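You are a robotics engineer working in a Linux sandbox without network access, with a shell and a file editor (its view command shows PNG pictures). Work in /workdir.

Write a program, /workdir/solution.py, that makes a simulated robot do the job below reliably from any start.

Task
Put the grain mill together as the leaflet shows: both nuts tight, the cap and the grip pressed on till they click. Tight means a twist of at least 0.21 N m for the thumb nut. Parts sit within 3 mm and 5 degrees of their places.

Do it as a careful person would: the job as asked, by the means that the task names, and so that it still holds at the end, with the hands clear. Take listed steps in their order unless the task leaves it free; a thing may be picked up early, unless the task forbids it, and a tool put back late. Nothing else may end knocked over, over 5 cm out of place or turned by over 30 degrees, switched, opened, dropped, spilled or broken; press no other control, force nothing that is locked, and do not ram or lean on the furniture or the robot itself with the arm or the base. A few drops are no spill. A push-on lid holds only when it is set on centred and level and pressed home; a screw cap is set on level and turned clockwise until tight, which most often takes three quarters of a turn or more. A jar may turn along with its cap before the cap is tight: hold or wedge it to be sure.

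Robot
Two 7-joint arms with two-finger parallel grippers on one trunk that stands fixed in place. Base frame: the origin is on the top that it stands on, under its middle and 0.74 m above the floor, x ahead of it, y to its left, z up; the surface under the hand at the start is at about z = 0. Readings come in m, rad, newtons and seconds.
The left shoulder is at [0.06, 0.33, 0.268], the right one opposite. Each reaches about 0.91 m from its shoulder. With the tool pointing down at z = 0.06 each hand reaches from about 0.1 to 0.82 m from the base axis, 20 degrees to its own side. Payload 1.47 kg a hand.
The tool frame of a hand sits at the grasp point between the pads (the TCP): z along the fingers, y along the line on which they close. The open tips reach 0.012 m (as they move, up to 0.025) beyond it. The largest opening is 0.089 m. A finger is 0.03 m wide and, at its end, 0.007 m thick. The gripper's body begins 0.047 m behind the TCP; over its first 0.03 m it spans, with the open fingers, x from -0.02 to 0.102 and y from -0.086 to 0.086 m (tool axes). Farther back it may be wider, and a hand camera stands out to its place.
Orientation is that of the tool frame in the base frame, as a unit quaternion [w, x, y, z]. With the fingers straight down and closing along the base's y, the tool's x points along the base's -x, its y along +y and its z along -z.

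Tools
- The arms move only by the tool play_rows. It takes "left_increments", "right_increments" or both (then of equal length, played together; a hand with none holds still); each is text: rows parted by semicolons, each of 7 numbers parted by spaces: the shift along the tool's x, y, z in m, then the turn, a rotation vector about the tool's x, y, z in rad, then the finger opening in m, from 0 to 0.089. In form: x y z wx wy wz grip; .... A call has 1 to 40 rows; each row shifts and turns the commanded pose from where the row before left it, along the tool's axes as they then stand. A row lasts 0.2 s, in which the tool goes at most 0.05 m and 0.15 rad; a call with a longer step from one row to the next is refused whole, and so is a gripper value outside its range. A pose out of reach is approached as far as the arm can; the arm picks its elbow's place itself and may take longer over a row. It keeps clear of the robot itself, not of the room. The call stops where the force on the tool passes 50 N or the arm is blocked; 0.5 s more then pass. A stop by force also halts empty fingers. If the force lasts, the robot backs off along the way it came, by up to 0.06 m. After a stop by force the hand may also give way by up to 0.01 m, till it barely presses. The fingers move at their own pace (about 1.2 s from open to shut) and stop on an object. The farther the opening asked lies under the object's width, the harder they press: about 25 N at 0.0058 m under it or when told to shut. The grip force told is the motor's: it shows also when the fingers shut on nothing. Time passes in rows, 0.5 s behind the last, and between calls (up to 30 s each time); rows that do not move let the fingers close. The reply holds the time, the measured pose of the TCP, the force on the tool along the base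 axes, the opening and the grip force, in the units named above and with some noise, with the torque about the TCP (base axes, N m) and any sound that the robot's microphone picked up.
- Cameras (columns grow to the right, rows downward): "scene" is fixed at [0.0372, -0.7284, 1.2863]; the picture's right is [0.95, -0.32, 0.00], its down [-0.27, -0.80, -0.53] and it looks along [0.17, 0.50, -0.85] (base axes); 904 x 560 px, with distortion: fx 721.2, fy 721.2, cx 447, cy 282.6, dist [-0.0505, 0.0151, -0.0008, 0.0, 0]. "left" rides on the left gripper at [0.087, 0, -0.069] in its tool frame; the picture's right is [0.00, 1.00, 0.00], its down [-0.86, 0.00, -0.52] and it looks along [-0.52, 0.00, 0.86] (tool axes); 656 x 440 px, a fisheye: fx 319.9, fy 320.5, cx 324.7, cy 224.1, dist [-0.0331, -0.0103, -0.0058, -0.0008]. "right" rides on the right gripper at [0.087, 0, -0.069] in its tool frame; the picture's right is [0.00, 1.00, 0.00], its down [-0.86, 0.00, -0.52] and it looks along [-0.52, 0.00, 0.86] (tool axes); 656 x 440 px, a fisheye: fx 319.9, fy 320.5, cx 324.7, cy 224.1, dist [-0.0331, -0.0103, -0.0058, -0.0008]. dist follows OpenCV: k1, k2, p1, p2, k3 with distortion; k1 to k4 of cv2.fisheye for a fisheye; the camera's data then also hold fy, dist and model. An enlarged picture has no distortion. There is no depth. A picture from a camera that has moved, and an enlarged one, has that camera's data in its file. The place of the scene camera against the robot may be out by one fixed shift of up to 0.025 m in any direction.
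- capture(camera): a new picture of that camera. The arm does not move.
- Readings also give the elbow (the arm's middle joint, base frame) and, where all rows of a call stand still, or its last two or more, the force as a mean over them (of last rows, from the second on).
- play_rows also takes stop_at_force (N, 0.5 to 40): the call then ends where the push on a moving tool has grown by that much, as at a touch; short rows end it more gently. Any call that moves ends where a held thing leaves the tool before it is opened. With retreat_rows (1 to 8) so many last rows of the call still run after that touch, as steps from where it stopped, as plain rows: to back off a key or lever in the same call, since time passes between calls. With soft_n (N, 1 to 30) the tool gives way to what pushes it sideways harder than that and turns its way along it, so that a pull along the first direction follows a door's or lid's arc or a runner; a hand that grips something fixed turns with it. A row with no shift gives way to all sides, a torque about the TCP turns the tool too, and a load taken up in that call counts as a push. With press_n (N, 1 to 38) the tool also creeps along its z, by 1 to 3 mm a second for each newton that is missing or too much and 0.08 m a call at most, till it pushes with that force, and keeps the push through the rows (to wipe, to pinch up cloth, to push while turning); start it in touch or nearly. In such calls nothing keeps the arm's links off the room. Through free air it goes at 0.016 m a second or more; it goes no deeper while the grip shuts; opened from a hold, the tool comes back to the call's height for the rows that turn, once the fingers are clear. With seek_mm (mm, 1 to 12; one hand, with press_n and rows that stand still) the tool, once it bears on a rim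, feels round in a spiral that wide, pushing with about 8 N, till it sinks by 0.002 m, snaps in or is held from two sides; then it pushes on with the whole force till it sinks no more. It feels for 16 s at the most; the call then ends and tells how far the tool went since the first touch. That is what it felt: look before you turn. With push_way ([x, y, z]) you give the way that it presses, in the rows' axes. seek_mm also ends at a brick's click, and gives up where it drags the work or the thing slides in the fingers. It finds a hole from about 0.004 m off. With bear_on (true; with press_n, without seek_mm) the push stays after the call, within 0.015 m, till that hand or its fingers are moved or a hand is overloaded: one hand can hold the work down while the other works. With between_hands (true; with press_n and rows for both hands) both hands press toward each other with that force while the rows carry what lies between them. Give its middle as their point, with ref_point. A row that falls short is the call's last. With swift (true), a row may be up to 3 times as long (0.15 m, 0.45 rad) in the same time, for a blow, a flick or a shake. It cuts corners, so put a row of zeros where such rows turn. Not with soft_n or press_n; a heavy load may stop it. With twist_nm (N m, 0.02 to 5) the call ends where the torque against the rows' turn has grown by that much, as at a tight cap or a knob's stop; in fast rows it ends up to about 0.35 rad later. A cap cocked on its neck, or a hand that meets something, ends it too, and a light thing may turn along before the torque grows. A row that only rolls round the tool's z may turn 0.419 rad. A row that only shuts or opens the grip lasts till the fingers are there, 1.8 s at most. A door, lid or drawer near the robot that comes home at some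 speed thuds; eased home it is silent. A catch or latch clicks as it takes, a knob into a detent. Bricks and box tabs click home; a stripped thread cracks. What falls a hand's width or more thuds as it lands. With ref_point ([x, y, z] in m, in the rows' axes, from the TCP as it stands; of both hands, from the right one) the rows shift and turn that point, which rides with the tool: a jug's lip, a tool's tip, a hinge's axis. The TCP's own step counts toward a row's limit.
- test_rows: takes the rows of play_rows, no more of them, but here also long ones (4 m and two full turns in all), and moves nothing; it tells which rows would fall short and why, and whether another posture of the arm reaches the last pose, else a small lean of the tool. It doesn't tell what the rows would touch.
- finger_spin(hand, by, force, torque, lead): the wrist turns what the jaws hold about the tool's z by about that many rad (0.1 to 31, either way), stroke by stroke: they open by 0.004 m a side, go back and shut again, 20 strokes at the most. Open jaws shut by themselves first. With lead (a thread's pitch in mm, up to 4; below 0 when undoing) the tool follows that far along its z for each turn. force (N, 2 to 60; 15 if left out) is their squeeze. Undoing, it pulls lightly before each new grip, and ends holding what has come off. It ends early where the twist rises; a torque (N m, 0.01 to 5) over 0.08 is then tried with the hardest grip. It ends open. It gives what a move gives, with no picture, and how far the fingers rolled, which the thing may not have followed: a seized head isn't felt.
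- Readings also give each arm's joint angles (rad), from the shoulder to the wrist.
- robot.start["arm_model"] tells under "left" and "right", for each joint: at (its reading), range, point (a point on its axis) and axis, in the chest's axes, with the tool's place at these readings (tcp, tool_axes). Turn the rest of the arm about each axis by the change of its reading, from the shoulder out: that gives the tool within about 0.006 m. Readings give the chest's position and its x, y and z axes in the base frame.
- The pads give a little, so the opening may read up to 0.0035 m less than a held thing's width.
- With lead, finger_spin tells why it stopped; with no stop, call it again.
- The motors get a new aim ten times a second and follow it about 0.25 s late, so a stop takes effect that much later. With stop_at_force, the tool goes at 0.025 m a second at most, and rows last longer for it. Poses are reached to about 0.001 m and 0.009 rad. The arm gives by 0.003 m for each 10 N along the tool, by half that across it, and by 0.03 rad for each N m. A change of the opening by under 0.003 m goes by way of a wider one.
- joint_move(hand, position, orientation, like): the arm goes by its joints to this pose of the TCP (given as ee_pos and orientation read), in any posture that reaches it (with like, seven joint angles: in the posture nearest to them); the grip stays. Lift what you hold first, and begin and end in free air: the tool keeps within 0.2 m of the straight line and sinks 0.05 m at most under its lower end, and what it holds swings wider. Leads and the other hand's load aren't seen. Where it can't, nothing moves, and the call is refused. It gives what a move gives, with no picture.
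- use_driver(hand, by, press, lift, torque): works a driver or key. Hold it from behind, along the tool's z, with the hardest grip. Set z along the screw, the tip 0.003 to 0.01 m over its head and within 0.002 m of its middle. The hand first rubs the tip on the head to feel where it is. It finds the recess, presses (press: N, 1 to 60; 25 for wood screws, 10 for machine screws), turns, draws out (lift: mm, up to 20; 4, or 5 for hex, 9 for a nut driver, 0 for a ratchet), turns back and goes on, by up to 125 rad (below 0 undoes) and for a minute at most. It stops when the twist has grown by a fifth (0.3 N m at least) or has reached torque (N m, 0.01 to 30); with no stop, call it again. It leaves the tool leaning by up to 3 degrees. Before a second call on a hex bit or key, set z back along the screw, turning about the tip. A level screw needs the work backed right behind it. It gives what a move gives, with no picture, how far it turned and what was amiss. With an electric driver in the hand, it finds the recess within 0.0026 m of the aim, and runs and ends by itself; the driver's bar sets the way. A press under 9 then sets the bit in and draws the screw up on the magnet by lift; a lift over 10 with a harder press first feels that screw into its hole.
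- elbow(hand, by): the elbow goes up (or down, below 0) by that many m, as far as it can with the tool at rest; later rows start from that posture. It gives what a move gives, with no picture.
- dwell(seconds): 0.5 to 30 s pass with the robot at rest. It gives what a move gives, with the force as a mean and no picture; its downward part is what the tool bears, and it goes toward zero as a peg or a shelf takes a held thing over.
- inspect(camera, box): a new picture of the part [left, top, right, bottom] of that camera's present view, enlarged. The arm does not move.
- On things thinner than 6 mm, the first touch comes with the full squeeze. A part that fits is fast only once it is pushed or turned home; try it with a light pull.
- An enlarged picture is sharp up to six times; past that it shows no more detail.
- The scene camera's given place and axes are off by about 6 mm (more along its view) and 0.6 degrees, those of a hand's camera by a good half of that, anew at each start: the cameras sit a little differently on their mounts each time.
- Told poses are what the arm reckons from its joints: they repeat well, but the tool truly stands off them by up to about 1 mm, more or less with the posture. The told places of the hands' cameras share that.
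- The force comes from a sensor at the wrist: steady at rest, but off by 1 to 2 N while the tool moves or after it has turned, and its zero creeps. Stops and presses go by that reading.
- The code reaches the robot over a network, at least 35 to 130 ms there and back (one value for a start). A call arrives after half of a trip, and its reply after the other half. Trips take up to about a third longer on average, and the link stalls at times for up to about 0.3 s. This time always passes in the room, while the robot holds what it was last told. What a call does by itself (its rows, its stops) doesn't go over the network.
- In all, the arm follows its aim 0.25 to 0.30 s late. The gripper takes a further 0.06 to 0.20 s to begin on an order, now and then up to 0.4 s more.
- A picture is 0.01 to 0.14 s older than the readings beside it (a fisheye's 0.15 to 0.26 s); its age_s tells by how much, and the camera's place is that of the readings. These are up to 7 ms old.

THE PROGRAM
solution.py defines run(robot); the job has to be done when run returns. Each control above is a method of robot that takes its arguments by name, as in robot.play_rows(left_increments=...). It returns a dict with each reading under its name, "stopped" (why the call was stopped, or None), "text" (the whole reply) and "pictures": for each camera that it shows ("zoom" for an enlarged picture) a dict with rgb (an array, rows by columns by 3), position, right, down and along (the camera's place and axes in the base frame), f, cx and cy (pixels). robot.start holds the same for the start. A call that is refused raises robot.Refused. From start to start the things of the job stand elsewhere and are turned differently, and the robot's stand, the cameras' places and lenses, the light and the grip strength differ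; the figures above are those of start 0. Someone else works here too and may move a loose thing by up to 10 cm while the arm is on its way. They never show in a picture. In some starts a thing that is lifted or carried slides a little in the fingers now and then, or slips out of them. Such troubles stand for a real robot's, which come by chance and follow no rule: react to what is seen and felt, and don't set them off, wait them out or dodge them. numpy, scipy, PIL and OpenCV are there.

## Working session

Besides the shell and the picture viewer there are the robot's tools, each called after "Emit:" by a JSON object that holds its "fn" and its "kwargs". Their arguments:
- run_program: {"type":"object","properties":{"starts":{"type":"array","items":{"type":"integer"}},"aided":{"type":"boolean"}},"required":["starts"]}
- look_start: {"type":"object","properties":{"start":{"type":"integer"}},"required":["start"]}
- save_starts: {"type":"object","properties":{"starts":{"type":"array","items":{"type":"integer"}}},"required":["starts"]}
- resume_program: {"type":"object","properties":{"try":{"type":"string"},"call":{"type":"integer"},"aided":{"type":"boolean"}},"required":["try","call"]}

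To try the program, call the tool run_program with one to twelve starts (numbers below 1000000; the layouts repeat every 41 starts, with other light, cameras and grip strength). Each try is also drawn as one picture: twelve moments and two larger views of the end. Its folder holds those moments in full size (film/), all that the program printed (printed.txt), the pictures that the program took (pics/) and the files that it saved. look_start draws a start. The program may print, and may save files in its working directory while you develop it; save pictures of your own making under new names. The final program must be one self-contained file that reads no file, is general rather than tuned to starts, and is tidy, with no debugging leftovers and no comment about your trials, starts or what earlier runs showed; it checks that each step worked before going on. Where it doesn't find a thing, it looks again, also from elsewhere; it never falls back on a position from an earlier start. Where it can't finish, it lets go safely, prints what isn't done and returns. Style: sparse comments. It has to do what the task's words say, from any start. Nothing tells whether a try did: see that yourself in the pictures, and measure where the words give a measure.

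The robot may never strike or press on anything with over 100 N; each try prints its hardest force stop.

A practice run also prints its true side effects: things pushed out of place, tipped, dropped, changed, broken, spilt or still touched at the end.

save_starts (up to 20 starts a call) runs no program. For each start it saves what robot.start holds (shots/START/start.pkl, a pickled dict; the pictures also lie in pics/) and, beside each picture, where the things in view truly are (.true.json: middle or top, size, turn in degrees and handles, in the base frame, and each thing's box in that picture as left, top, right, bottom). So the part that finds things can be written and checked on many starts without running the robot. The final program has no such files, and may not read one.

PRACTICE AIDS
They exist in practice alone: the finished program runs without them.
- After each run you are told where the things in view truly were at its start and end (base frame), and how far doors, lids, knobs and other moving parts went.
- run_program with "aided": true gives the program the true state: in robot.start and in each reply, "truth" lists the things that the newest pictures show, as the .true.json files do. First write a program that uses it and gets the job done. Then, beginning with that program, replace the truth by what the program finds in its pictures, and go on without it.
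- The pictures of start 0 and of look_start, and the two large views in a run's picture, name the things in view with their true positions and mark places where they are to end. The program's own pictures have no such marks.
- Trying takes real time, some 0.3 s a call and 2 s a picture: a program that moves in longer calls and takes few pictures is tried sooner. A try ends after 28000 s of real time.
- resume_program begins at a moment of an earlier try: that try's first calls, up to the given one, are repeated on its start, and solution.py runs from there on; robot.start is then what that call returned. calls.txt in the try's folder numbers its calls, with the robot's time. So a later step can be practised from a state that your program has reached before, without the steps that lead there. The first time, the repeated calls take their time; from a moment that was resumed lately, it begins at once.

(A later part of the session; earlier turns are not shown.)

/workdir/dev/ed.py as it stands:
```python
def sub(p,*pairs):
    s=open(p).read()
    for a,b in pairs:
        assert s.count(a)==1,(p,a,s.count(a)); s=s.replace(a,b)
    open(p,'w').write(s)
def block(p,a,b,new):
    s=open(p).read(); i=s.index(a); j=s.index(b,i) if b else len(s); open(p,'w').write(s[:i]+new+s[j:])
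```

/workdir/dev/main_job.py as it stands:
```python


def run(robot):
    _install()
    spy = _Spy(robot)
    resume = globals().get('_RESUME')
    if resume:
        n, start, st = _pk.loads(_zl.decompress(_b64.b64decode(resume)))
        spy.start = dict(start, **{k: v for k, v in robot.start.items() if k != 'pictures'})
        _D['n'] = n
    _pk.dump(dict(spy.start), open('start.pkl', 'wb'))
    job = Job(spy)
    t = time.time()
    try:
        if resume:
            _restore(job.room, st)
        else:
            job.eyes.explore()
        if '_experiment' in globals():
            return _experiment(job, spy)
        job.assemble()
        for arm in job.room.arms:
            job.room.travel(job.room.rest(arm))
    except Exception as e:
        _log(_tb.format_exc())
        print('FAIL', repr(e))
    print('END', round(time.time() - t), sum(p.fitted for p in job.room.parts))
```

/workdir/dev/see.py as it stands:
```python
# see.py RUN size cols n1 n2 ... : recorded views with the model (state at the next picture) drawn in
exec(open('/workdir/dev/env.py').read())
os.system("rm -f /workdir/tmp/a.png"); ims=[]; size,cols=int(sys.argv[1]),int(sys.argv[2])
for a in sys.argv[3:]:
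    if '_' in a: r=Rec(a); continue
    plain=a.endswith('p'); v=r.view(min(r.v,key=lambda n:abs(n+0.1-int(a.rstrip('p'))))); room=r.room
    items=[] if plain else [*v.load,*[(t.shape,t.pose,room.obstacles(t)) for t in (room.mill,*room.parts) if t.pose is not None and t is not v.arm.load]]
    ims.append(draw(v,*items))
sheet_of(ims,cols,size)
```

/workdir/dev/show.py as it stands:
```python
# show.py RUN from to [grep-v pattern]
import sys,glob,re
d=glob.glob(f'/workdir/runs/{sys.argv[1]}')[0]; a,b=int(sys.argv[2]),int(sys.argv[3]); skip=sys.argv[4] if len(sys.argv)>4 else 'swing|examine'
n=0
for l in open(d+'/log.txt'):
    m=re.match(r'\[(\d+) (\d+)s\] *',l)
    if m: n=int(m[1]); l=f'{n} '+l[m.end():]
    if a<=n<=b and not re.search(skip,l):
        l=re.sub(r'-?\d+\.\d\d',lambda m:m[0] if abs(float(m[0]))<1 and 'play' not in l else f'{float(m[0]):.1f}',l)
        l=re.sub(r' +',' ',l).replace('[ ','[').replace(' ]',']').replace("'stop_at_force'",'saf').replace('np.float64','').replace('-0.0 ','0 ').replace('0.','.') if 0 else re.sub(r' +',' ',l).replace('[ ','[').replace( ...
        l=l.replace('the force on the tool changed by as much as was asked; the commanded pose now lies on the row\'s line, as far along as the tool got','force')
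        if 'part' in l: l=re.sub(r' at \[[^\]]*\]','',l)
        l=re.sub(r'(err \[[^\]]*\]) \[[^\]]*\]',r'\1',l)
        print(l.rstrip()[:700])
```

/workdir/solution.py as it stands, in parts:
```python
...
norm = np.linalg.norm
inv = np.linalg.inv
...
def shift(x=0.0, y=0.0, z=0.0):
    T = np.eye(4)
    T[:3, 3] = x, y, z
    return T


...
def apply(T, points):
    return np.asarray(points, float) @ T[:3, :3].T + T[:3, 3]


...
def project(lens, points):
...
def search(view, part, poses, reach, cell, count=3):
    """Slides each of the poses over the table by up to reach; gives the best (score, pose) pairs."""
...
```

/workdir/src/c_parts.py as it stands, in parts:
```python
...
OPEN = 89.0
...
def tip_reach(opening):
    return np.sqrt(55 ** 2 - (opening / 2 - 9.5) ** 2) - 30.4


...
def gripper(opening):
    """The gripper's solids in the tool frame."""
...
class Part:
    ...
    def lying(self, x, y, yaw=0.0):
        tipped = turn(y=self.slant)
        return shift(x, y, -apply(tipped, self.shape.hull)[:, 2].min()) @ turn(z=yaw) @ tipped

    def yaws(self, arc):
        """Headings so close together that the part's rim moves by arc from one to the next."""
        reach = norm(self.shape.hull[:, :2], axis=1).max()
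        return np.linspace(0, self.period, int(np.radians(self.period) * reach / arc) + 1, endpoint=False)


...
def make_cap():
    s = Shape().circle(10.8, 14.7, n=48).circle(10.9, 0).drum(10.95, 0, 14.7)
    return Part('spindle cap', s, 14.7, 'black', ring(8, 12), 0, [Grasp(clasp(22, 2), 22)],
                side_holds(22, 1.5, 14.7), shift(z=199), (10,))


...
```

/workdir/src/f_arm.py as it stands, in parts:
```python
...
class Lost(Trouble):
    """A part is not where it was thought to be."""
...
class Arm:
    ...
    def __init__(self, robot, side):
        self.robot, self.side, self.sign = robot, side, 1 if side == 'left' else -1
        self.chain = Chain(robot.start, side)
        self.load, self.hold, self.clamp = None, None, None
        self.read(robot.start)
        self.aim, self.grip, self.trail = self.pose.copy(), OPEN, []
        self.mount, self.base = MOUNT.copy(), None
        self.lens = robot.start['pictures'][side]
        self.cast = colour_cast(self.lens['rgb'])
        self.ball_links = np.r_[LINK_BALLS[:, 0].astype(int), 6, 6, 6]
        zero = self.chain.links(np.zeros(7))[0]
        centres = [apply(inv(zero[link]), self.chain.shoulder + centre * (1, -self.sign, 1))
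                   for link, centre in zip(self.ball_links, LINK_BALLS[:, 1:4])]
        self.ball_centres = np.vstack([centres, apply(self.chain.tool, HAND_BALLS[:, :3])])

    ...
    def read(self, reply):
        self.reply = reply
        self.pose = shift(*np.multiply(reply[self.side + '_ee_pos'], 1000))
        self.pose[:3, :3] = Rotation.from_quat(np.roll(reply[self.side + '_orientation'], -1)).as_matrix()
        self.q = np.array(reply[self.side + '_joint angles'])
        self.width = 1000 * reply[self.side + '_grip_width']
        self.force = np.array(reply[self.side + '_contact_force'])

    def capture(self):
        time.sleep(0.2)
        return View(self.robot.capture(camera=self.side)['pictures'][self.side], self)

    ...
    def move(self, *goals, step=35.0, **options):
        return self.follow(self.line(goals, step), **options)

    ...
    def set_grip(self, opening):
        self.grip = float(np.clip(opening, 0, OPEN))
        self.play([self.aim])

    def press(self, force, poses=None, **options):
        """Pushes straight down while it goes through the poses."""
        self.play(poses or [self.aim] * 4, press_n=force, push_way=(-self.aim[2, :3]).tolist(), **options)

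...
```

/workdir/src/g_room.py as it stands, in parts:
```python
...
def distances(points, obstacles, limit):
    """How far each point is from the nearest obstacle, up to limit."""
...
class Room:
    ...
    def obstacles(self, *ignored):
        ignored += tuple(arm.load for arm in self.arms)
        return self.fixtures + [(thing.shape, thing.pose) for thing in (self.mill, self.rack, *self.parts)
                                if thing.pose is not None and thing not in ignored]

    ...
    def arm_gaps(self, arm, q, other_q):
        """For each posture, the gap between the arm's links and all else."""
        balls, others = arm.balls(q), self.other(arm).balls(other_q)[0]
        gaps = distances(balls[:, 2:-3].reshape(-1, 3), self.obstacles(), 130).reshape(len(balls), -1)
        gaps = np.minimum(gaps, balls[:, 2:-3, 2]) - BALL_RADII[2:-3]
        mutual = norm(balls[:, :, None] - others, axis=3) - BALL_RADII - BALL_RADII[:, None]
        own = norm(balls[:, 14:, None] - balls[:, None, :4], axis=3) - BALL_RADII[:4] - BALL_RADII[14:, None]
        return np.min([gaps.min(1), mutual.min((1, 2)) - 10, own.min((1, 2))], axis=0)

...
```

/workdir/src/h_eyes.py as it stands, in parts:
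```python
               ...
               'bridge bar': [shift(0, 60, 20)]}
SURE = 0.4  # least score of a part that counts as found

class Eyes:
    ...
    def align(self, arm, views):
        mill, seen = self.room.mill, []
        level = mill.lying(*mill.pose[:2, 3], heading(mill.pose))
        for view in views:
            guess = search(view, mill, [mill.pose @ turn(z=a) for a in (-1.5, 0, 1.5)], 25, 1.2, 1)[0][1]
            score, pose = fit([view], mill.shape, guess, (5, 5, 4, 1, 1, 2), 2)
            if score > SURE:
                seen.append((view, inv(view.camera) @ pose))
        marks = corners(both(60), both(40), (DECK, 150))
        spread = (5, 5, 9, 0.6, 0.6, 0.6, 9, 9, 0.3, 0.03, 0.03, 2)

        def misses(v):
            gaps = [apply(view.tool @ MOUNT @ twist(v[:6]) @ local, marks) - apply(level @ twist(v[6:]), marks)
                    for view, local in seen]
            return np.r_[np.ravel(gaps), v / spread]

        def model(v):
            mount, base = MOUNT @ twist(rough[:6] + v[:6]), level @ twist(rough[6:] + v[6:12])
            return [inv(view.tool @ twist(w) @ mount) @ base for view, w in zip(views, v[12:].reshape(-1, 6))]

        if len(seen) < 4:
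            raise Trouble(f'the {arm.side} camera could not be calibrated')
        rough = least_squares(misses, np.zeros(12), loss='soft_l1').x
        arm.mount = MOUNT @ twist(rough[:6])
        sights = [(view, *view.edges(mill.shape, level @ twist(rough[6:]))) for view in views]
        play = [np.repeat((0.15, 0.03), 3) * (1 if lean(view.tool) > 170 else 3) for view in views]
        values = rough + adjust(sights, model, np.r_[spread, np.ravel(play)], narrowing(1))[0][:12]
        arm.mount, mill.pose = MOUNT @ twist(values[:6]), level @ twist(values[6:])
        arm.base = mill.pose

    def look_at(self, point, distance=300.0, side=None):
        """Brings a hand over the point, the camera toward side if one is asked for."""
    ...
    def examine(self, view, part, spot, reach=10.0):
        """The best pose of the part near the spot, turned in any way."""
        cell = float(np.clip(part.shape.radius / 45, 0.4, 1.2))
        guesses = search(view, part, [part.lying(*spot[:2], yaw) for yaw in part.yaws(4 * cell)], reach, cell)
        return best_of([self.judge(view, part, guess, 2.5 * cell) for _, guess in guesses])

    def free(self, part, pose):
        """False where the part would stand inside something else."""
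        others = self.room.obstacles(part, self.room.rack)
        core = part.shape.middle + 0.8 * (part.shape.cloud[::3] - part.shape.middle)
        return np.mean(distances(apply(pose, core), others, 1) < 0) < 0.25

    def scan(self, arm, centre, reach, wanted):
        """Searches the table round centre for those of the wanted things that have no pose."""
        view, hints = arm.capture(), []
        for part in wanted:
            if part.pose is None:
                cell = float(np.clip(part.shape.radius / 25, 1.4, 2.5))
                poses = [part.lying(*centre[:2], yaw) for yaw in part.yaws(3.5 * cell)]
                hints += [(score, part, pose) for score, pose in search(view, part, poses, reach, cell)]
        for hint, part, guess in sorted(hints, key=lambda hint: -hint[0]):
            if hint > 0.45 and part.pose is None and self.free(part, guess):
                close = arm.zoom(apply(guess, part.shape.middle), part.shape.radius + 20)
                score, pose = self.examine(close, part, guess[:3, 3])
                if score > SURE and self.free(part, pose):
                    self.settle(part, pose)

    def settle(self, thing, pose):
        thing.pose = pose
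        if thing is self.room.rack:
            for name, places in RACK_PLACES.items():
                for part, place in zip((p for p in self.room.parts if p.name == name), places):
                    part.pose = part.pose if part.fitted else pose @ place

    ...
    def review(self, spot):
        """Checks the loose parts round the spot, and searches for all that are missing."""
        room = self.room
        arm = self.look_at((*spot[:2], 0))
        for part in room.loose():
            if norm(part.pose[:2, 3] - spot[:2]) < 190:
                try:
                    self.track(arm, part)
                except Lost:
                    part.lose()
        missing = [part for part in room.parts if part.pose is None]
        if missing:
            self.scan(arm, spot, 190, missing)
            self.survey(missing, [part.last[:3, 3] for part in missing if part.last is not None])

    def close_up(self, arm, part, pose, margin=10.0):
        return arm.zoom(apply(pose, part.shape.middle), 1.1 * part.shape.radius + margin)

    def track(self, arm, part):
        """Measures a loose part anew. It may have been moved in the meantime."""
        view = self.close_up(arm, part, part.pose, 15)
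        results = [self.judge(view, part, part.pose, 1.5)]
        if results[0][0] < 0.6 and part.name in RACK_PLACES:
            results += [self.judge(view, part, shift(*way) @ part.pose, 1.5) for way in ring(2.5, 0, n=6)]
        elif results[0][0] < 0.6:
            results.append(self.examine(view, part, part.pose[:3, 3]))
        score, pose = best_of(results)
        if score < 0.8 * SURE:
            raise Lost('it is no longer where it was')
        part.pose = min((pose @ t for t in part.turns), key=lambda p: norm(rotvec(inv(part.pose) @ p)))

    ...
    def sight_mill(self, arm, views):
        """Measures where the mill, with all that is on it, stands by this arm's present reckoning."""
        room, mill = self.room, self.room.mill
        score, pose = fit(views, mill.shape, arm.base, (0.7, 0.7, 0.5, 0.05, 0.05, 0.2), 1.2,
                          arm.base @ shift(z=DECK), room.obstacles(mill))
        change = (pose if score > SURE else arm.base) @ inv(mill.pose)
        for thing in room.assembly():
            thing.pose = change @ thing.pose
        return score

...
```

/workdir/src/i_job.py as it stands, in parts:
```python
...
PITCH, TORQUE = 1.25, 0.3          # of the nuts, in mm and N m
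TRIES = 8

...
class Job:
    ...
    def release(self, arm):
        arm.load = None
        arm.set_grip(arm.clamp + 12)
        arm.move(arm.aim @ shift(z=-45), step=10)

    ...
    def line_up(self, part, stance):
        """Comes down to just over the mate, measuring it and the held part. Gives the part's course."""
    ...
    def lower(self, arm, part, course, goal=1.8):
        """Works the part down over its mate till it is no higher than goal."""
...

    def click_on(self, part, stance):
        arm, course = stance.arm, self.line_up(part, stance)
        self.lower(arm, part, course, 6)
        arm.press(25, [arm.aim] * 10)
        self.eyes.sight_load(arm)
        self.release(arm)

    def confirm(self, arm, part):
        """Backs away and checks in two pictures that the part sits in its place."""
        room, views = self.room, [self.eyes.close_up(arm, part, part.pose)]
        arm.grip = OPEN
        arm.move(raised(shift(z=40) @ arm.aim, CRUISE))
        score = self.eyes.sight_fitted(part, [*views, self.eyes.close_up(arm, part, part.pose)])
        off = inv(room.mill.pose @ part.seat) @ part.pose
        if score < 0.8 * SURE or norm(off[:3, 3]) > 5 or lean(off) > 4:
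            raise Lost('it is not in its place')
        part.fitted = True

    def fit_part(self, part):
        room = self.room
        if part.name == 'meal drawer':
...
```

```bash
cd /workdir && python dev/show.py 011_start0 377 800 'swing|track|play \w+ \d+ \{\}|File|~~|\^\^|    |.: 6. True'
```

```text
377 ===== thumb nut
377 PLAN thumb nut None
377 PLAN thumb nut ('left', 0, (0.0), (1.1), 80, 90)
382 judge thumb nut 0.79 [0.36 -0.94 0.29] [-0. -0.02 -0.]
385 judge thumb nut 0.05 [-0.79 -0.56 0.03] [0. -0. -0.]
385 examine thumb nut [77. -44.] 0.06 (87.0 -52.8 0.01 h0.0 l0.0)
394 judge thumb nut 0.06 [0.1 -0.53 -0.01] [0. 0. -0.]
394 examine thumb nut [77. -44.] 0.07 (67.2 -34.7 -0.00 h-0.0 l0.0)
395 judge crank 0.69 [-1.6 0.58 3.1] [-0.58 -0.47 -1.4]
397 examine thumb nut [152. -109.] 0.45 (151.9 -108.8 0.25 h-0.0 l0.0)
397 ===== thumb nut
397 PLAN thumb nut ('left', 0, (1.2), (1.1), -120, 90)
400 judge thumb nut 0.80 [-0.29 0.49 0.1] [-0.01 -0.02 -0.]
403 judge thumb nut 0.80 [0.14 -0.06 0.19] [-0. -0.01 0.]
409 sight_load 0.84 [-0.44 -0.02 -1.1] [-0.08 -0.31 -0.] w 27.9
411 sight_mill 0.72 [-0.25 -0.13 0.36] [-0.02 0.02 0.05]
412 sight_load 0.86 [-0.16 0. -1.4] [-0.13 -0.11 -0.01] w 27.9
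413 . play_rows {saf: 5} stopped in row 20 (left hand): force
413 play left 25 {saf: 5} False err [-0.2 -0.2 10.4] F [0. -0.2 0.7] w 27.9 part [72.3 -0.3 179.7] [0.4 -0.3 -179.9]
414 . finger_spin {'hand': 'left', 'by': 31, 'force': 20, 'torque': 0.3, 'lead': 1.2} fingers rolled: 17.68 | strokes: 7 [0.3584, -0.0371, 0.2019] 0.0416 [0.13, 0.05, 0.02] [0.2, -0.9, 0.8] None
415 . finger_spin {'hand': 'left', 'by': 31, 'force': 20, 'torque': 0.3, 'lead': 1.2} fingers rolled: 15.78 | strokes: 6 [0.3581, -0.0375, 0.1981] 0.0416 [0.13, 0.03, 0.02] [0.1, -0.9, 0.8] None
416 . finger_spin {'hand': 'left', 'by': 31, 'force': 20, 'torque': 0.3, 'lead': 1.2} fingers rolled: 4.99 | strokes: 4 | stopped: the twist at the wrist rose to the torque asked for [0.3578, -0.0372, 0.1972] 0.0425 [0.02, 0.01, 0.01] [0.1, -0.2, 0.2] the twist at the wrist rose to the torque asked for
421 ===== crank
421 PLAN crank None
421 PLAN crank ('right', 0, (3.5), (0.6), -80, -90)
424 judge crank 0.55 [-2.8 -1.1 -2.2] [1.2 9.0 1.2]
424 examine crank [163. -220.] 0.72 (162.9 -220.9 3.1 h-19.6 l14.5)
427 judge crank 0.66 [0.31 0.11 0.08] [-0.79 -0.04 -0.02]
432 sight_load 0.77 [-0.26 0.07 0.46] [0.18 -0.17 0.01] w 16.1
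434 . play_rows {saf: 4} stopped in row 17 (right hand): force
438 PLAN crank ('right', 0, (3.4), (0.6), -80, -90)
440 judge crank 0.78 [0.81 0.32 1.7] [0.22 0.02 -0.06]
441 test right hand would fall short: row 2, 3, 4, 5, 6, 7, 8, 9, 10 (row 2: the arm would meet the other arm; short by 0.006 m and 0.0 rad; another posture of the arm reaches the last pose)
441 TROUBLE crank Trouble('the hand cannot get at it') ['assemble', 'fit_part', 'fit_part', 'pick', 'pick']
447 ===== crank
447 PLAN crank ('right', 1, (4.5), (0.6), 100, 90)
450 judge crank 0.84 [0.91 -0.04 -0.31] [-0.05 -0.85 0.01]
453 judge crank 0.72 [0.5 0.37 -0.61] [1.0 -0.74 0.24]
460 sight_load 0.77 [0.25 -0.12 -0.12] [0.18 -0.02 0.25] w 21.6
462 sight_fitted spindle 0.00 [0.1 -0.53 50.5] [0.06 0.01 0.88]
463 sight_load 0.77 [0.25 -0.21 -0.25] [0.27 0.01 0.33] w 21.6
464 . play_rows {saf: 5} stopped in row 31 (right hand): force
464 play right 31 {saf: 5} False err [0.2 0.1 3.9] F [0.3 0. 0.2] w 21.6 part [-0.1 0.2 172.8] [0.0 -0.1 0.8]
469 sight_fitted crank 0.72 [0.38 0.05 173.7] [0.52 0.54 0.9]
469 ===== spindle cap
469 PLAN spindle cap ('right', 0, (1.2), (2.0), 120, -90)
471 judge spindle cap 0.77 [0.98 -0.12 0.15] [-0. -0.02 -0.]
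474 judge spindle cap 0.77 [0.45 -0.55 -0.28] [-0.01 0.01 -0.]
483 sight_mill 0.90 [-0.55 -0. -0.06] [0.05 0.02 0.08]
483 sight_fitted spindle 0.55 [0.09 -0.53 50.6] [-0.01 -0.04 0.88]
484 sight_load 0.79 [-1.2 0.03 0.85] [-0.01 0.46 -0.] w 21.6
485 . play_rows {saf: 5} stopped in row 20 (right hand): force
485 play right 20 {saf: 5} False err [0.6 -0.3 4.] F [0.1 -0.4 0.8] w 21.6 part [0.2 0.1 200.3] [-0.0 0.1 -0.2]
486 . play_rows {'press_n': 25} heard: snap
486 play right 10 {'press_n': 25} True err [1.9 1.7 -5.3] F [-3.7 -5.1 24.5] w 21.6 part [-2.1 1.6 195.0] [0.4 0.8 -0.2]
487 sight_load 0.60 [-1.0 -0.02 10.1] [0.06 0.5 -0.02] w 21.6
492 sight_fitted spindle cap 0.30 [-2.1 1.6 195.0] [0.37 0.84 -0.23]
492 TROUBLE spindle cap Lost('it is not in its place') ['assemble', 'fit_part', 'fit_part', 'confirm']
502 judge spindle cap 0.26 [0.77 -0.61 -0.01] [-0. -0. -0.]
502 examine spindle cap [360. 37.] 0.00 (367.9 28.3 0.00 h0.0 l0.0)
504 examine spindle cap [349. -86.] 0.00 (358.6 -92.9 0.00 h0.0 l0.0)
505 examine spindle cap [370. -85.] 0.00 (373.2 -83.1 0.00 h0.0 l0.0)
508 examine spindle cap [441. 39.] 0.29 (441.3 40.2 -0.02 h-0.0 l0.0)
515 examine spindle cap [65. -4.] 0.36 (71.0 -5.9 -0.04 h-0.0 l0.0)
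518 examine spindle cap [437. 32.] 0.25 (435.9 35.2 -0.01 h0.0 l0.0)
519 examine spindle cap [608. 172.] 0.06 (608.7 174.9 -0.00 h-0.0 l0.0)
524 examine spindle cap [62. 0.] 0.39 (71.0 6.0 0.02 h-0.0 l0.0)
531 examine spindle cap [602. 452.] 0.08 (600.6 445.8 -0.02 h0.0 l0.0)
532 examine spindle cap [435. 123.] 0.19 (434.2 123.7 -0.02 h0.0 l0.0)
533 examine spindle cap [605. 431.] 0.10 (599.1 440.6 -0.02 h-0.0 l0.0)
536 examine spindle cap [139. 348.] 0.28 (142.8 343.9 0.01 h0.0 l0.0)
540 examine spindle cap [135. -353.] 0.24 (138.3 -355.9 -0.03 h0.0 l0.0)
541 examine spindle cap [117. -381.] 0.18 (127.8 -376.1 -0.00 h-0.0 l0.0)
544 examine spindle cap [655. -576.] 0.15 (644.7 -576.5 -0.00 h0.0 l0.0)
545 examine spindle cap [630. -577.] 0.10 (639.5 -576.5 -0.02 h-0.0 l0.0)
549 examine spindle cap [656. 616.] 0.14 (657.0 624.6 -0.01 h-0.0 l0.0)
552 examine spindle cap [462. 50.] 0.16 (451.1 49.5 0.00 h-0.0 l0.0)
553 examine spindle cap [225. 51.] 0.00 (226.7 50.7 0.00 h0.0 l0.0)
557 examine spindle cap [489. -331.] 0.19 (480.9 -331.0 -0.00 h0.0 l0.0)
558 examine spindle cap [487. -352.] 0.20 (480.1 -344.8 0.00 h-0.0 l0.0)
559 examine spindle cap [412. -151.] 0.35 (410.1 -153.8 0.00 h-0.0 l0.0)
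562 examine spindle cap [68. -10.] 0.33 (68.3 -2.9 -0.02 h-0.0 l0.0)
565 examine spindle cap [560. -83.] 0.16 (558.8 -76.8 0.03 h0.0 l0.0)
566 examine spindle cap [552. -61.] 0.19 (559.4 -51.2 0.00 h0.0 l0.0)
571 examine spindle cap [71. 4.] 0.32 (80.0 6.7 -0.05 h-0.0 l0.0)
574 examine spindle cap [459. 448.] 0.09 (463.6 451.8 -0.01 h0.0 l0.0)
575 examine spindle cap [468. 468.] 0.08 (460.9 457.7 -0.01 h0.0 l0.0)
578 examine spindle cap [379. 472.] 0.00 (370.0 472.4 0.00 h0.0 l0.0)
579 examine spindle cap [605. 350.] 0.11 (604.7 355.1 -0.02 h0.0 l0.0)
585 examine spindle cap [141. -343.] 0.28 (142.5 -349.9 0.01 h0.0 l0.0)
586 examine spindle cap [127. -375.] 0.21 (134.0 -371.7 0.04 h0.0 l0.0)
589 examine spindle cap [648. -576.] 0.11 (638.4 -584.2 0.01 h-0.0 l0.0)
593 examine spindle cap [409. 316.] 0.00 (402.0 315.2 0.00 h0.0 l0.0)
596 examine spindle cap [362. 145.] 0.00 (372.3 146.1 0.00 h0.0 l0.0)
597 examine spindle cap [346. 161.] 0.00 (343.1 161.1 0.00 h0.0 l0.0)
598 examine spindle cap [367. 173.] 0.00 (375.3 163.3 0.00 h0.0 l0.0)
602 examine spindle cap [541. -249.] 0.32 (542.3 -246.8 -0.03 h-0.0 l0.0)
603 examine spindle cap [494. -383.] 0.04 (493.9 -383.0 -0.00 h-0.0 l0.0)
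604 examine spindle cap [479. -352.] 0.07 (476.7 -347.6 -0.00 h0.0 l0.0)
609 examine spindle cap [65. -7.] 0.36 (71.9 -1.4 -0.03 h0.0 l0.0)
612 examine spindle cap [357. 184.] 0.00 (356.6 192.4 0.00 h0.0 l0.0)
613 examine spindle cap [714. 184.] 0.00 (710.8 191.6 0.00 h0.0 l0.0)
614 examine spindle cap [716. 162.] 0.03 (715.4 171.8 0.01 h0.0 l0.0)
617 examine spindle cap [66. -3.] 0.38 (69.1 -7.5 0.01 h-0.0 l0.0)
622 examine spindle cap [753. 355.] 0.06 (755.8 353.6 0.00 h0.0 l0.0)
623 examine spindle cap [753. 381.] 0.04 (763.0 389.0 0.01 h-0.0 l0.0)
624 examine spindle cap [757. 402.] 0.04 (767.6 411.6 0.01 h0.0 l0.0)
630 examine spindle cap [390. -587.] 0.32 (388.3 -585.8 0.01 h0.0 l0.0)
631 examine spindle cap [338. -585.] 0.30 (331.2 -585.8 0.01 h0.0 l0.0)
634 examine spindle cap [658. -562.] 0.07 (654.1 -560.0 -0.01 h0.0 l0.0)
640 examine spindle cap [465. 28.] 0.00 (454.9 19.3 0.00 h0.0 l0.0)
641 examine spindle cap [481. 11.] 0.00 (481.3 11.3 0.00 h0.0 l0.0)
642 examine spindle cap [484. 42.] 0.00 (482.1 44.5 0.00 h0.0 l0.0)
646 examine spindle cap [475. -341.] 0.09 (475.5 -340.4 -0.00 h-0.0 l0.0)
647 examine spindle cap [479. -320.] 0.08 (477.2 -327.3 -0.01 h-0.0 l0.0)
648 examine spindle cap [499. -337.] 0.07 (492.2 -331.8 -0.01 h-0.0 l0.0)
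651 examine spindle cap [64. -8.] 0.36 (72.9 -11.1 -0.05 h0.0 l0.0)
656 examine spindle cap [65. 7.] 0.36 (72.7 8.5 0.01 h0.0 l0.0)
657 examine spindle cap [331. 140.] 0.29 (331.9 140.1 -0.01 h0.0 l0.0)
662 examine spindle cap [428. 455.] 0.11 (429.8 457.8 0.01 h0.0 l0.0)
663 examine spindle cap [433. 482.] 0.08 (429.7 471.7 -0.02 h0.0 l0.0)
664 examine spindle cap [458. 501.] 0.04 (449.2 491.9 0.01 h-0.0 l0.0)
667 examine spindle cap [584. 402.] 0.12 (583.3 409.3 0.02 h-0.0 l0.0)
668 examine spindle cap [585. 423.] 0.12 (581.6 416.4 0.02 h-0.0 l0.0)
669 examine spindle cap [430. 127.] 0.22 (428.3 125.6 0.00 h-0.0 l0.0)
672 examine spindle cap [133. 346.] 0.30 (133.9 343.4 0.01 h-0.0 l0.0)
676 examine spindle cap [133. -345.] 0.25 (133.7 -336.5 0.05 h0.0 l0.0)
677 examine spindle cap [397. -580.] 0.02 (407.1 -578.6 0.01 h0.0 l0.0)
678 examine spindle cap [397. -234.] 0.00 (407.2 -232.4 0.00 h0.0 l0.0)
681 examine spindle cap [546. -580.] 0.23 (546.1 -584.1 -0.06 h-0.0 l0.0)
685 TROUBLE spindle cap Lost('it was not found') ['assemble']
696 examine spindle cap [432. 114.] 0.25 (430.8 116.4 0.00 h0.0 l0.0)
697 examine spindle cap [435. 36.] 0.33 (433.4 40.3 -0.05 h-0.0 l0.0)
698 examine spindle cap [431. -41.] 0.20 (430.2 -38.5 -0.00 h-0.0 l0.0)
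706 examine spindle cap [65. -4.] 0.35 (71.9 -1.6 -0.01 h-0.0 l0.0)
709 examine spindle cap [437. 33.] 0.29 (435.2 36.6 0.01 h0.0 l0.0)
710 examine spindle cap [605. 163.] 0.06 (610.3 170.3 0.01 h0.0 l0.0)
715 examine spindle cap [62. 3.] 0.40 (70.1 4.4 -0.02 h-0.0 l0.0)
722 examine spindle cap [602. 442.] 0.09 (598.9 446.5 0.01 h-0.0 l0.0)
723 examine spindle cap [435. 122.] 0.19 (433.1 124.2 -0.03 h-0.0 l0.0)
724 examine spindle cap [606. 463.] 0.06 (602.4 460.9 -0.00 h0.0 l0.0)
727 examine spindle cap [139. 346.] 0.24 (140.4 344.2 0.00 h0.0 l0.0)
731 examine spindle cap [135. -353.] 0.23 (138.4 -357.1 -0.03 h0.0 l0.0)
732 examine spindle cap [127. -373.] 0.24 (130.9 -372.4 -0.02 h0.0 l0.0)
735 examine spindle cap [645. -577.] 0.14 (645.5 -578.3 0.02 h0.0 l0.0)
736 examine spindle cap [623. -578.] 0.08 (622.6 -578.3 -0.02 h0.0 l0.0)
740 examine spindle cap [653. 618.] 0.13 (655.9 628.5 0.01 h-0.0 l0.0)
743 examine spindle cap [435. 36.] 0.20 (431.1 26.8 0.03 h-0.0 l0.0)
744 examine spindle cap [431. 112.] 0.31 (431.3 112.8 0.02 h-0.0 l0.0)
748 examine spindle cap [486. -334.] 0.18 (479.6 -337.8 0.00 h0.0 l0.0)
749 examine spindle cap [412. -152.] 0.31 (409.9 -154.6 -0.00 h0.0 l0.0)
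750 examine spindle cap [433. -56.] 0.23 (432.4 -54.9 0.00 h-0.0 l0.0)
753 examine spindle cap [72. -8.] 0.34 (70.9 -10.0 0.00 h-0.0 l0.0)
756 examine spindle cap [446. 23.] 0.29 (435.0 31.4 -0.01 h0.0 l0.0)
757 examine spindle cap [551. -28.] 0.20 (558.8 -38.7 -0.01 h-0.0 l0.0)
762 examine spindle cap [78. 6.] 0.34 (68.0 2.8 -0.02 h0.0 l0.0)
765 examine spindle cap [463. 452.] 0.09 (465.8 452.3 -0.00 h-0.0 l0.0)
766 examine spindle cap [466. 473.] 0.07 (471.2 462.9 -0.00 h0.0 l0.0)
769 examine spindle cap [379. 472.] 0.00 (371.2 472.0 0.00 h0.0 l0.0)
770 examine spindle cap [605. 353.] 0.10 (604.3 351.9 0.01 h0.0 l0.0)
773 examine spindle cap [135. 369.] 0.24 (135.4 366.6 0.03 h-0.0 l0.0)
777 examine spindle cap [140. -345.] 0.26 (141.8 -349.9 -0.00 h-0.0 l0.0)
778 examine spindle cap [127. -373.] 0.22 (135.3 -368.4 -0.02 h-0.0 l0.0)
781 examine spindle cap [649. -576.] 0.10 (650.5 -576.4 0.00 h0.0 l0.0)
785 examine spindle cap [409. 316.] 0.00 (400.4 314.0 0.00 h0.0 l0.0)
788 examine spindle cap [357. 173.] 0.00 (346.7 169.3 0.00 h0.0 l0.0)
789 examine spindle cap [376. 154.] 0.00 (375.5 162.1 0.00 h0.0 l0.0)
793 examine spindle cap [541. -249.] 0.32 (541.9 -244.0 -0.04 h-0.0 l0.0)
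794 examine spindle cap [503. -382.] 0.04 (492.7 -380.7 0.01 h-0.0 l0.0)
795 examine spindle cap [478. -352.] 0.08 (476.7 -349.9 0.00 h0.0 l0.0)
800 examine spindle cap [65. -6.] 0.36 (71.3 -5.1 0.04 h0.0 l0.0)
```

```bash
cd /workdir && python dev/show.py 011_start0 800 900 'swing|track|play|File|~~|\^\^|    |\] 0.[0-3]' | head -8; python dev/see.py 400 4 011_start0 487p 490p 492p 715p 559p 630p 602p 657p
```

```text
808 examine spindle cap [65. 0.] 0.40 (67.7 -7.5 -0.01 h0.0 l0.0)
808 ===== spindle cap
808 PLAN spindle cap None
808 PLAN spindle cap ('left', 0, (0.0), (2.0), -140, -90)
810 judge spindle cap 0.34 [0.48 -0.5 0.01] [0.01 0. -0.]
813 judge spindle cap 0.31 [0.64 0.22 -0.02] [0. 0.01 0.]
822 judge spindle cap 0.29 [-0.34 0.28 0.] [-0. 0. -0.]
822 examine spindle cap [67. -0.] 0.41 (64.2 -5.8 0.01 h0.0 l0.0)
```

View /workdir/tmp/a.png

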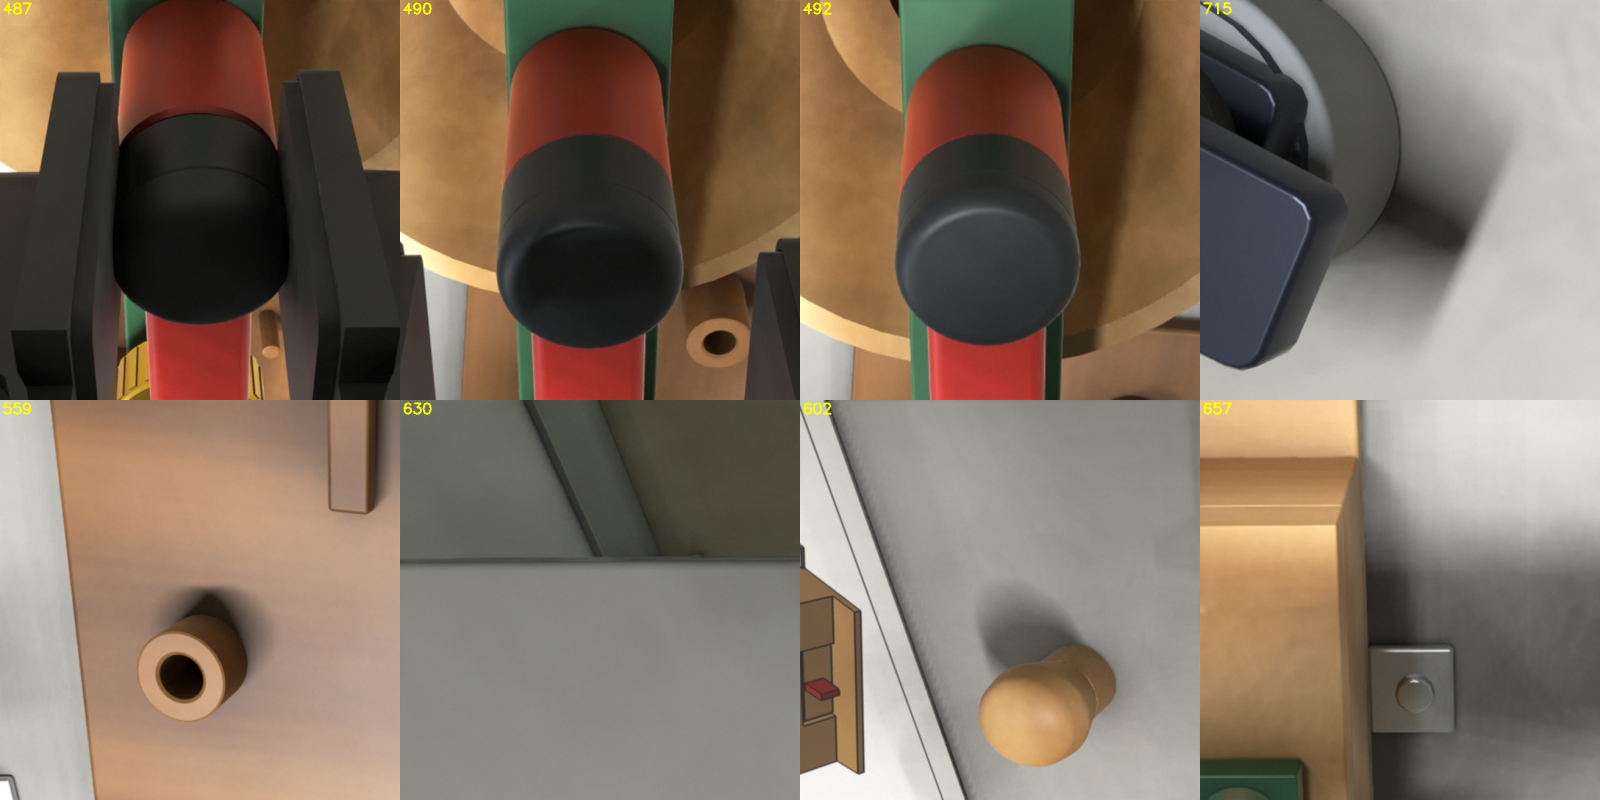

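```bash
cd /workdir && python - <<'E'
exec(open('dev/ed.py').read())
block('src/i_job.py','    def click_on','    def confirm','''    def click_on(self, part, stance):
        """Sets the part on, then presses on its top with shut fingers till it snaps."""
        arm, course = stance.arm, self.line_up(part, stance)
        arm.heard = ''
        self.lower(arm, part, course, 6)
        over = arm.aim @ shift(z=-45)
        top = shift(*course(part.shape.high[2] + tip_reach(0))[:3, 3] - over[:3, 3]) @ over
        self.release(arm)
        arm.set_grip(0)
        arm.move(shift(z=7) @ top, shift(z=-3) @ top, step=(5, 1), stop_at_force=4)
        for force in (6, 9, 12, 15, 20, 26, 34):
            if 'snap' not in arm.heard:
                arm.press(force, [arm.aim] * 6)
        arm.move(over, step=10)
        arm.set_grip(OPEN)
        part.pose = course(0)
        if 'snap' not in arm.heard:
            raise Lost('it does not click')

''')
sub('src/f_arm.py',("        self.load, self.hold, self.clamp = None, None, None\n","        self.load, self.hold, self.clamp, self.heard = None, None, None, ''\n"),
("        self.force = np.array(reply[self.side + '_contact_force'])\n","        self.force = np.array(reply[self.side + '_contact_force'])\n        self.heard += str(reply.get('heard', ''))\n"))
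sub('src/c_parts.py',("shift(z=199), (10,)","shift(z=200), (9,)"))
sub('src/g_room.py',("mutual.min((1, 2)) - 10","mutual.min((1, 2)) - 25"))
block('src/h_eyes.py','    def scan','    def settle','''    def in_sight(self, arm, point, *ignored):
        """False if the point is outside the camera's view or behind something."""
        camera, size = arm.pose @ arm.mount, np.array(arm.lens['rgb'].shape[1::-1])
        blockers = [*self.room.obstacles(*ignored), (gripper(round(arm.width)), arm.pose)]
        framed = (abs(project(arm.lens, apply(inv(camera), point)) - size / 2) < size / 2 - 15).all()
        return framed and distances(np.linspace(camera[:3, 3], point, 80)[12:], blockers, 1).min() > 0

    def scan(self, arm, centre, reach, wanted):
        """Searches the table round centre for those of the wanted things that have no pose."""
        view, hints, doubts = arm.capture(), [], []
        for part in wanted:
            if part.pose is None:
                cell = float(np.clip(part.shape.radius / 25, 1.4, 2.5))
                poses = [part.lying(*centre[:2], yaw) for yaw in part.yaws(3.5 * cell)]
                hints += [(score, part, pose) for score, pose in search(view, part, poses, reach, cell)]
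        for hint, part, guess in sorted(hints, key=lambda hint: -hint[0]):
            if hint > 0.45 and part.pose is None and self.free(part, guess) \\
                    and self.in_sight(arm, apply(guess, (0, 0, part.face)), self.room.rack):
                score, pose = self.examine(self.close_up(arm, part, guess, 18), part, guess[:3, 3])
                if score > SURE and self.free(part, pose):
                    self.settle(part, pose)
                elif score > LIKELY:
                    doubts.append((score, part, pose))
        for _, part, guess in sorted(doubts, key=lambda doubt: -doubt[0]):
            if part.pose is None and self.free(part, guess):
                arm = self.look_at(apply(guess, part.shape.middle), 200 + part.shape.radius / 2)
                score, pose = self.examine(self.close_up(arm, part, guess, 18), part, guess[:3, 3])
                if score > (LIKELY + SURE) / 2 and self.free(part, pose):
                    self.settle(part, pose)

''')
s=open('src/h_eyes.py').read()
s=s.replace("SURE = 0.4  # least score of a part that counts as found","LIKELY, SURE = 0.35, 0.58  # scores of a fit: the share of a part's edges that the picture shows")
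s=s.replace("0.8 * SURE","LIKELY").replace("            if score > SURE:\n                seen","            if score > 0.4:\n                seen").replace("        if score > SURE:\n            arm.hold","        if score > LIKELY + 0.05:\n            arm.hold").replace("pose if score > SURE else","pose if score > LIKELY + 0.05 else")
s=s.replace("            if norm(part.pose[:2, 3] - spot[:2]) < 190:\n","            if norm(part.pose[:2, 3] - spot[:2]) < 190 and self.in_sight(arm, apply(part.pose, part.shape.middle), part):\n")
open('src/h_eyes.py','w').write(s)
sub('src/i_job.py',("0.8 * SURE","LIKELY"))
E
python dev/resume.py 011_start0 469 && ./build.sh dev/hooks.py tmp/resume.py dev/main_job.py; sed -i 's/^TRIES = 8/TRIES = 1/' solution.py
```

```text
1770 solution.py
```

Emit:
{"fn": "resume_program", "kwargs": {"try": "011_start0", "call": 469, "aided": true}}

```text
start 0: the program ran to its end; ended at 1212 s after 56 calls; force stops 0; side effects: none; picture: runs/012_start0/film.png
truly, at the start (base frame, m): meal drawer middle [0.659, 0.154, 0.019], turned 140.0 degrees; bearing bush middle [0.362, 0.209, 0.012], turned 72.0 degrees; bed stone middle [0.269, 0.247, 0.009], turned -148.0 degrees; spindle middle [0.405, -0.146, 0.09], turned -96.0 degrees; runner stone middle [0.475, 0.138, 0.01], turned 87.0 degrees; feed worm middle [0.475, 0.007, 0.011], turned -63.0 degrees; stone case middle [0.279, 0.468, 0.027], turned -35.0 degrees; grain hopper middle [0.547, 0.46, 0.023], turned 159.0 degrees; bridge bar middle [0.455, -0.237, 0.026], turned -96.0 degrees; pillar middle [0.396, -0.23, 0.053], turned -96.0 degrees; pillar middle [0.388, -0.305, 0.053], turned -96.0 degrees; crank middle [0.203, -0.235, 0.015], turned -20.0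 degrees; thumb nut middle [0.077, -0.045, 0.008], turned -91.0 degrees; thumb nut middle [0.103, -0.24, 0.008], turned 94.0 degrees; spindle cap middle [0.388, -0.424, 0.008], turned 113.0 degrees; crank grip middle [0.531, -0.23, 0.025], turned 146.0 degrees
truly, at the end (base frame, m): meal drawer middle [0.342, 0.036, 0.027], turned -90.0 degrees; spindle middle [0.358, 0.036, 0.13], turned -89.0 degrees; runner stone middle [0.358, 0.036, 0.091], turned 1.0 degrees; feed worm middle [0.357, 0.036, 0.112], turned -179.0 degrees; stone case middle [0.358, 0.034, 0.089], turned -90.0 degrees; grain hopper middle [0.358, 0.035, 0.131], turned 129.0 degrees; bridge bar middle [0.358, 0.036, 0.166], turned -90.0 degrees; pillar middle [0.358, 0.107, 0.115], turned -15.0 degrees; pillar middle [0.358, -0.036, 0.115], turned 165.0 degrees; crank middle [0.359, -0.001, 0.193], turned -89.0 degrees; thumb nut middle [0.358, -0.037, 0.179], turned 90.0 degrees; thumb nut middle [0.358, 0.107, 0.179], turned 60.0 degrees; spindle cap middle [0.358, 0.036, 0.208], turned -97.0 degrees; crank grip middle [0.36, -0.04, 0.222], turned -5.0 degrees
END 193 16
```

```bash
cd /workdir && python dev/show.py 012_start0 469 800 'swing|track|play \w+ \d+ \{\}|File|~~|\^\^|    |: 6. True|examine'
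```

```text
469 ===== spindle cap
469 PLAN spindle cap ('right', 0, (1.2), (1.7), 120, -90)
471 judge spindle cap 0.76 [0.84 0.05 0.13] [0. -0.02 -0.]
481 sight_load 0.78 [-0.6 0.03 0.09] [0.03 -0.67 0.] w 21.6
483 sight_mill 0.93 [-0.45 -0.22 -0.02] [0.02 0.02 0.04]
483 sight_fitted spindle 0.60 [0.09 -0.53 50.5] [-0.03 -0.08 0.88]
484 sight_load 0.82 [-0.98 0.03 0.14] [0.03 0.11 0.] w 21.6
485 play right 19 {saf: 5} True err [0.8 0.1 2.5] F [-0.2 -0.5 4.7] w 21.6 part [-0.3 0.4 200.0] [0.1 0.2 0.1]
489 . play_rows {saf: 4} stopped in row 14 (right hand): force
489 play right 15 {saf: 4} False at [357.8 35.8 241.3] err [0.4 0.4 5.9] F [-0.4 -0.2 0.9] w 0.0
491 play right 6 {'press_n': 9} True at [358.5 36.4 241.1] err [-0.1 0.1 -0.2] F [-0.5 -0.4 8.7] w 0.0
492 . play_rows {'press_n': 12} heard: snap
492 play right 6 {'press_n': 12} True at [358.8 36.9 240.3] err [0.3 0.5 -0.8] F [-0.7 -1.1 11.9] w 0.0
497 sight_fitted spindle cap 0.63 [-0.32 0.57 198.9] [-0.84 2.3 -0.]
497 ===== crank grip
497 PLAN crank grip ('right', 0, (0.1), (0.0), 60, -90)
499 judge crank grip 0.69 [1.2 0.86 -0.03] [0.01 -0.01 0.]
502 judge crank grip 0.65 [-0.22 0.13 0.08] [-0.03 0.01 0.]
509 sight_load 0.70 [0.43 -0.08 -0.54] [0.12 -0.18 -0.] w 27.9
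511 sight_mill 0.82 [-0.51 0.1 0.02] [0. -0. -0.1]
511 sight_fitted crank 0.64 [-0.54 0.6 173.4] [0.3 -2.3 0.83]
512 sight_load 0.72 [0.71 -0.06 -1.] [0.13 -0.18 -0.] w 27.9
513 . play_rows {saf: 5} stopped in row 14 (right hand): force
513 play right 18 {saf: 5} False err [0.5 -0.4 13.1] F [0.3 0.4 -0.1] w 27.9 part [73.2 1.8 212.8] [-0.1 -0.2 -0.1]
514 sight_load 0.57 [0.49 -0.1 -0.8] [0.27 -2.5 0.07] w 27.9
515 . play_rows {'press_n': 8, 'seek_mm': 3} the right tool went since the first touch: [-0.005, -0.023, -0.053] | heard: snap | stopped in row 4 (right hand): it sank and bears again, or is held from two sides; the commanded pose is now the measured one
515 play right 4 {'press_n': 8, 'seek_mm': 3} False err [0.2 -2.4 -14.7] F [0. -0.9 1.8] w 27.9 part [76.8 1.7 197.8] [0.1 -1.9 -0.1]
519 play right 11 {saf: 4} True at [359.6 -36.9 271.2] err [0.1 0.4 -0.9] F [0.3 0.1 0.1] w 0.0
524 sight_fitted crank grip 0.57 [73.7 1.7 199.4] [0.01 1.9 -0.]
```

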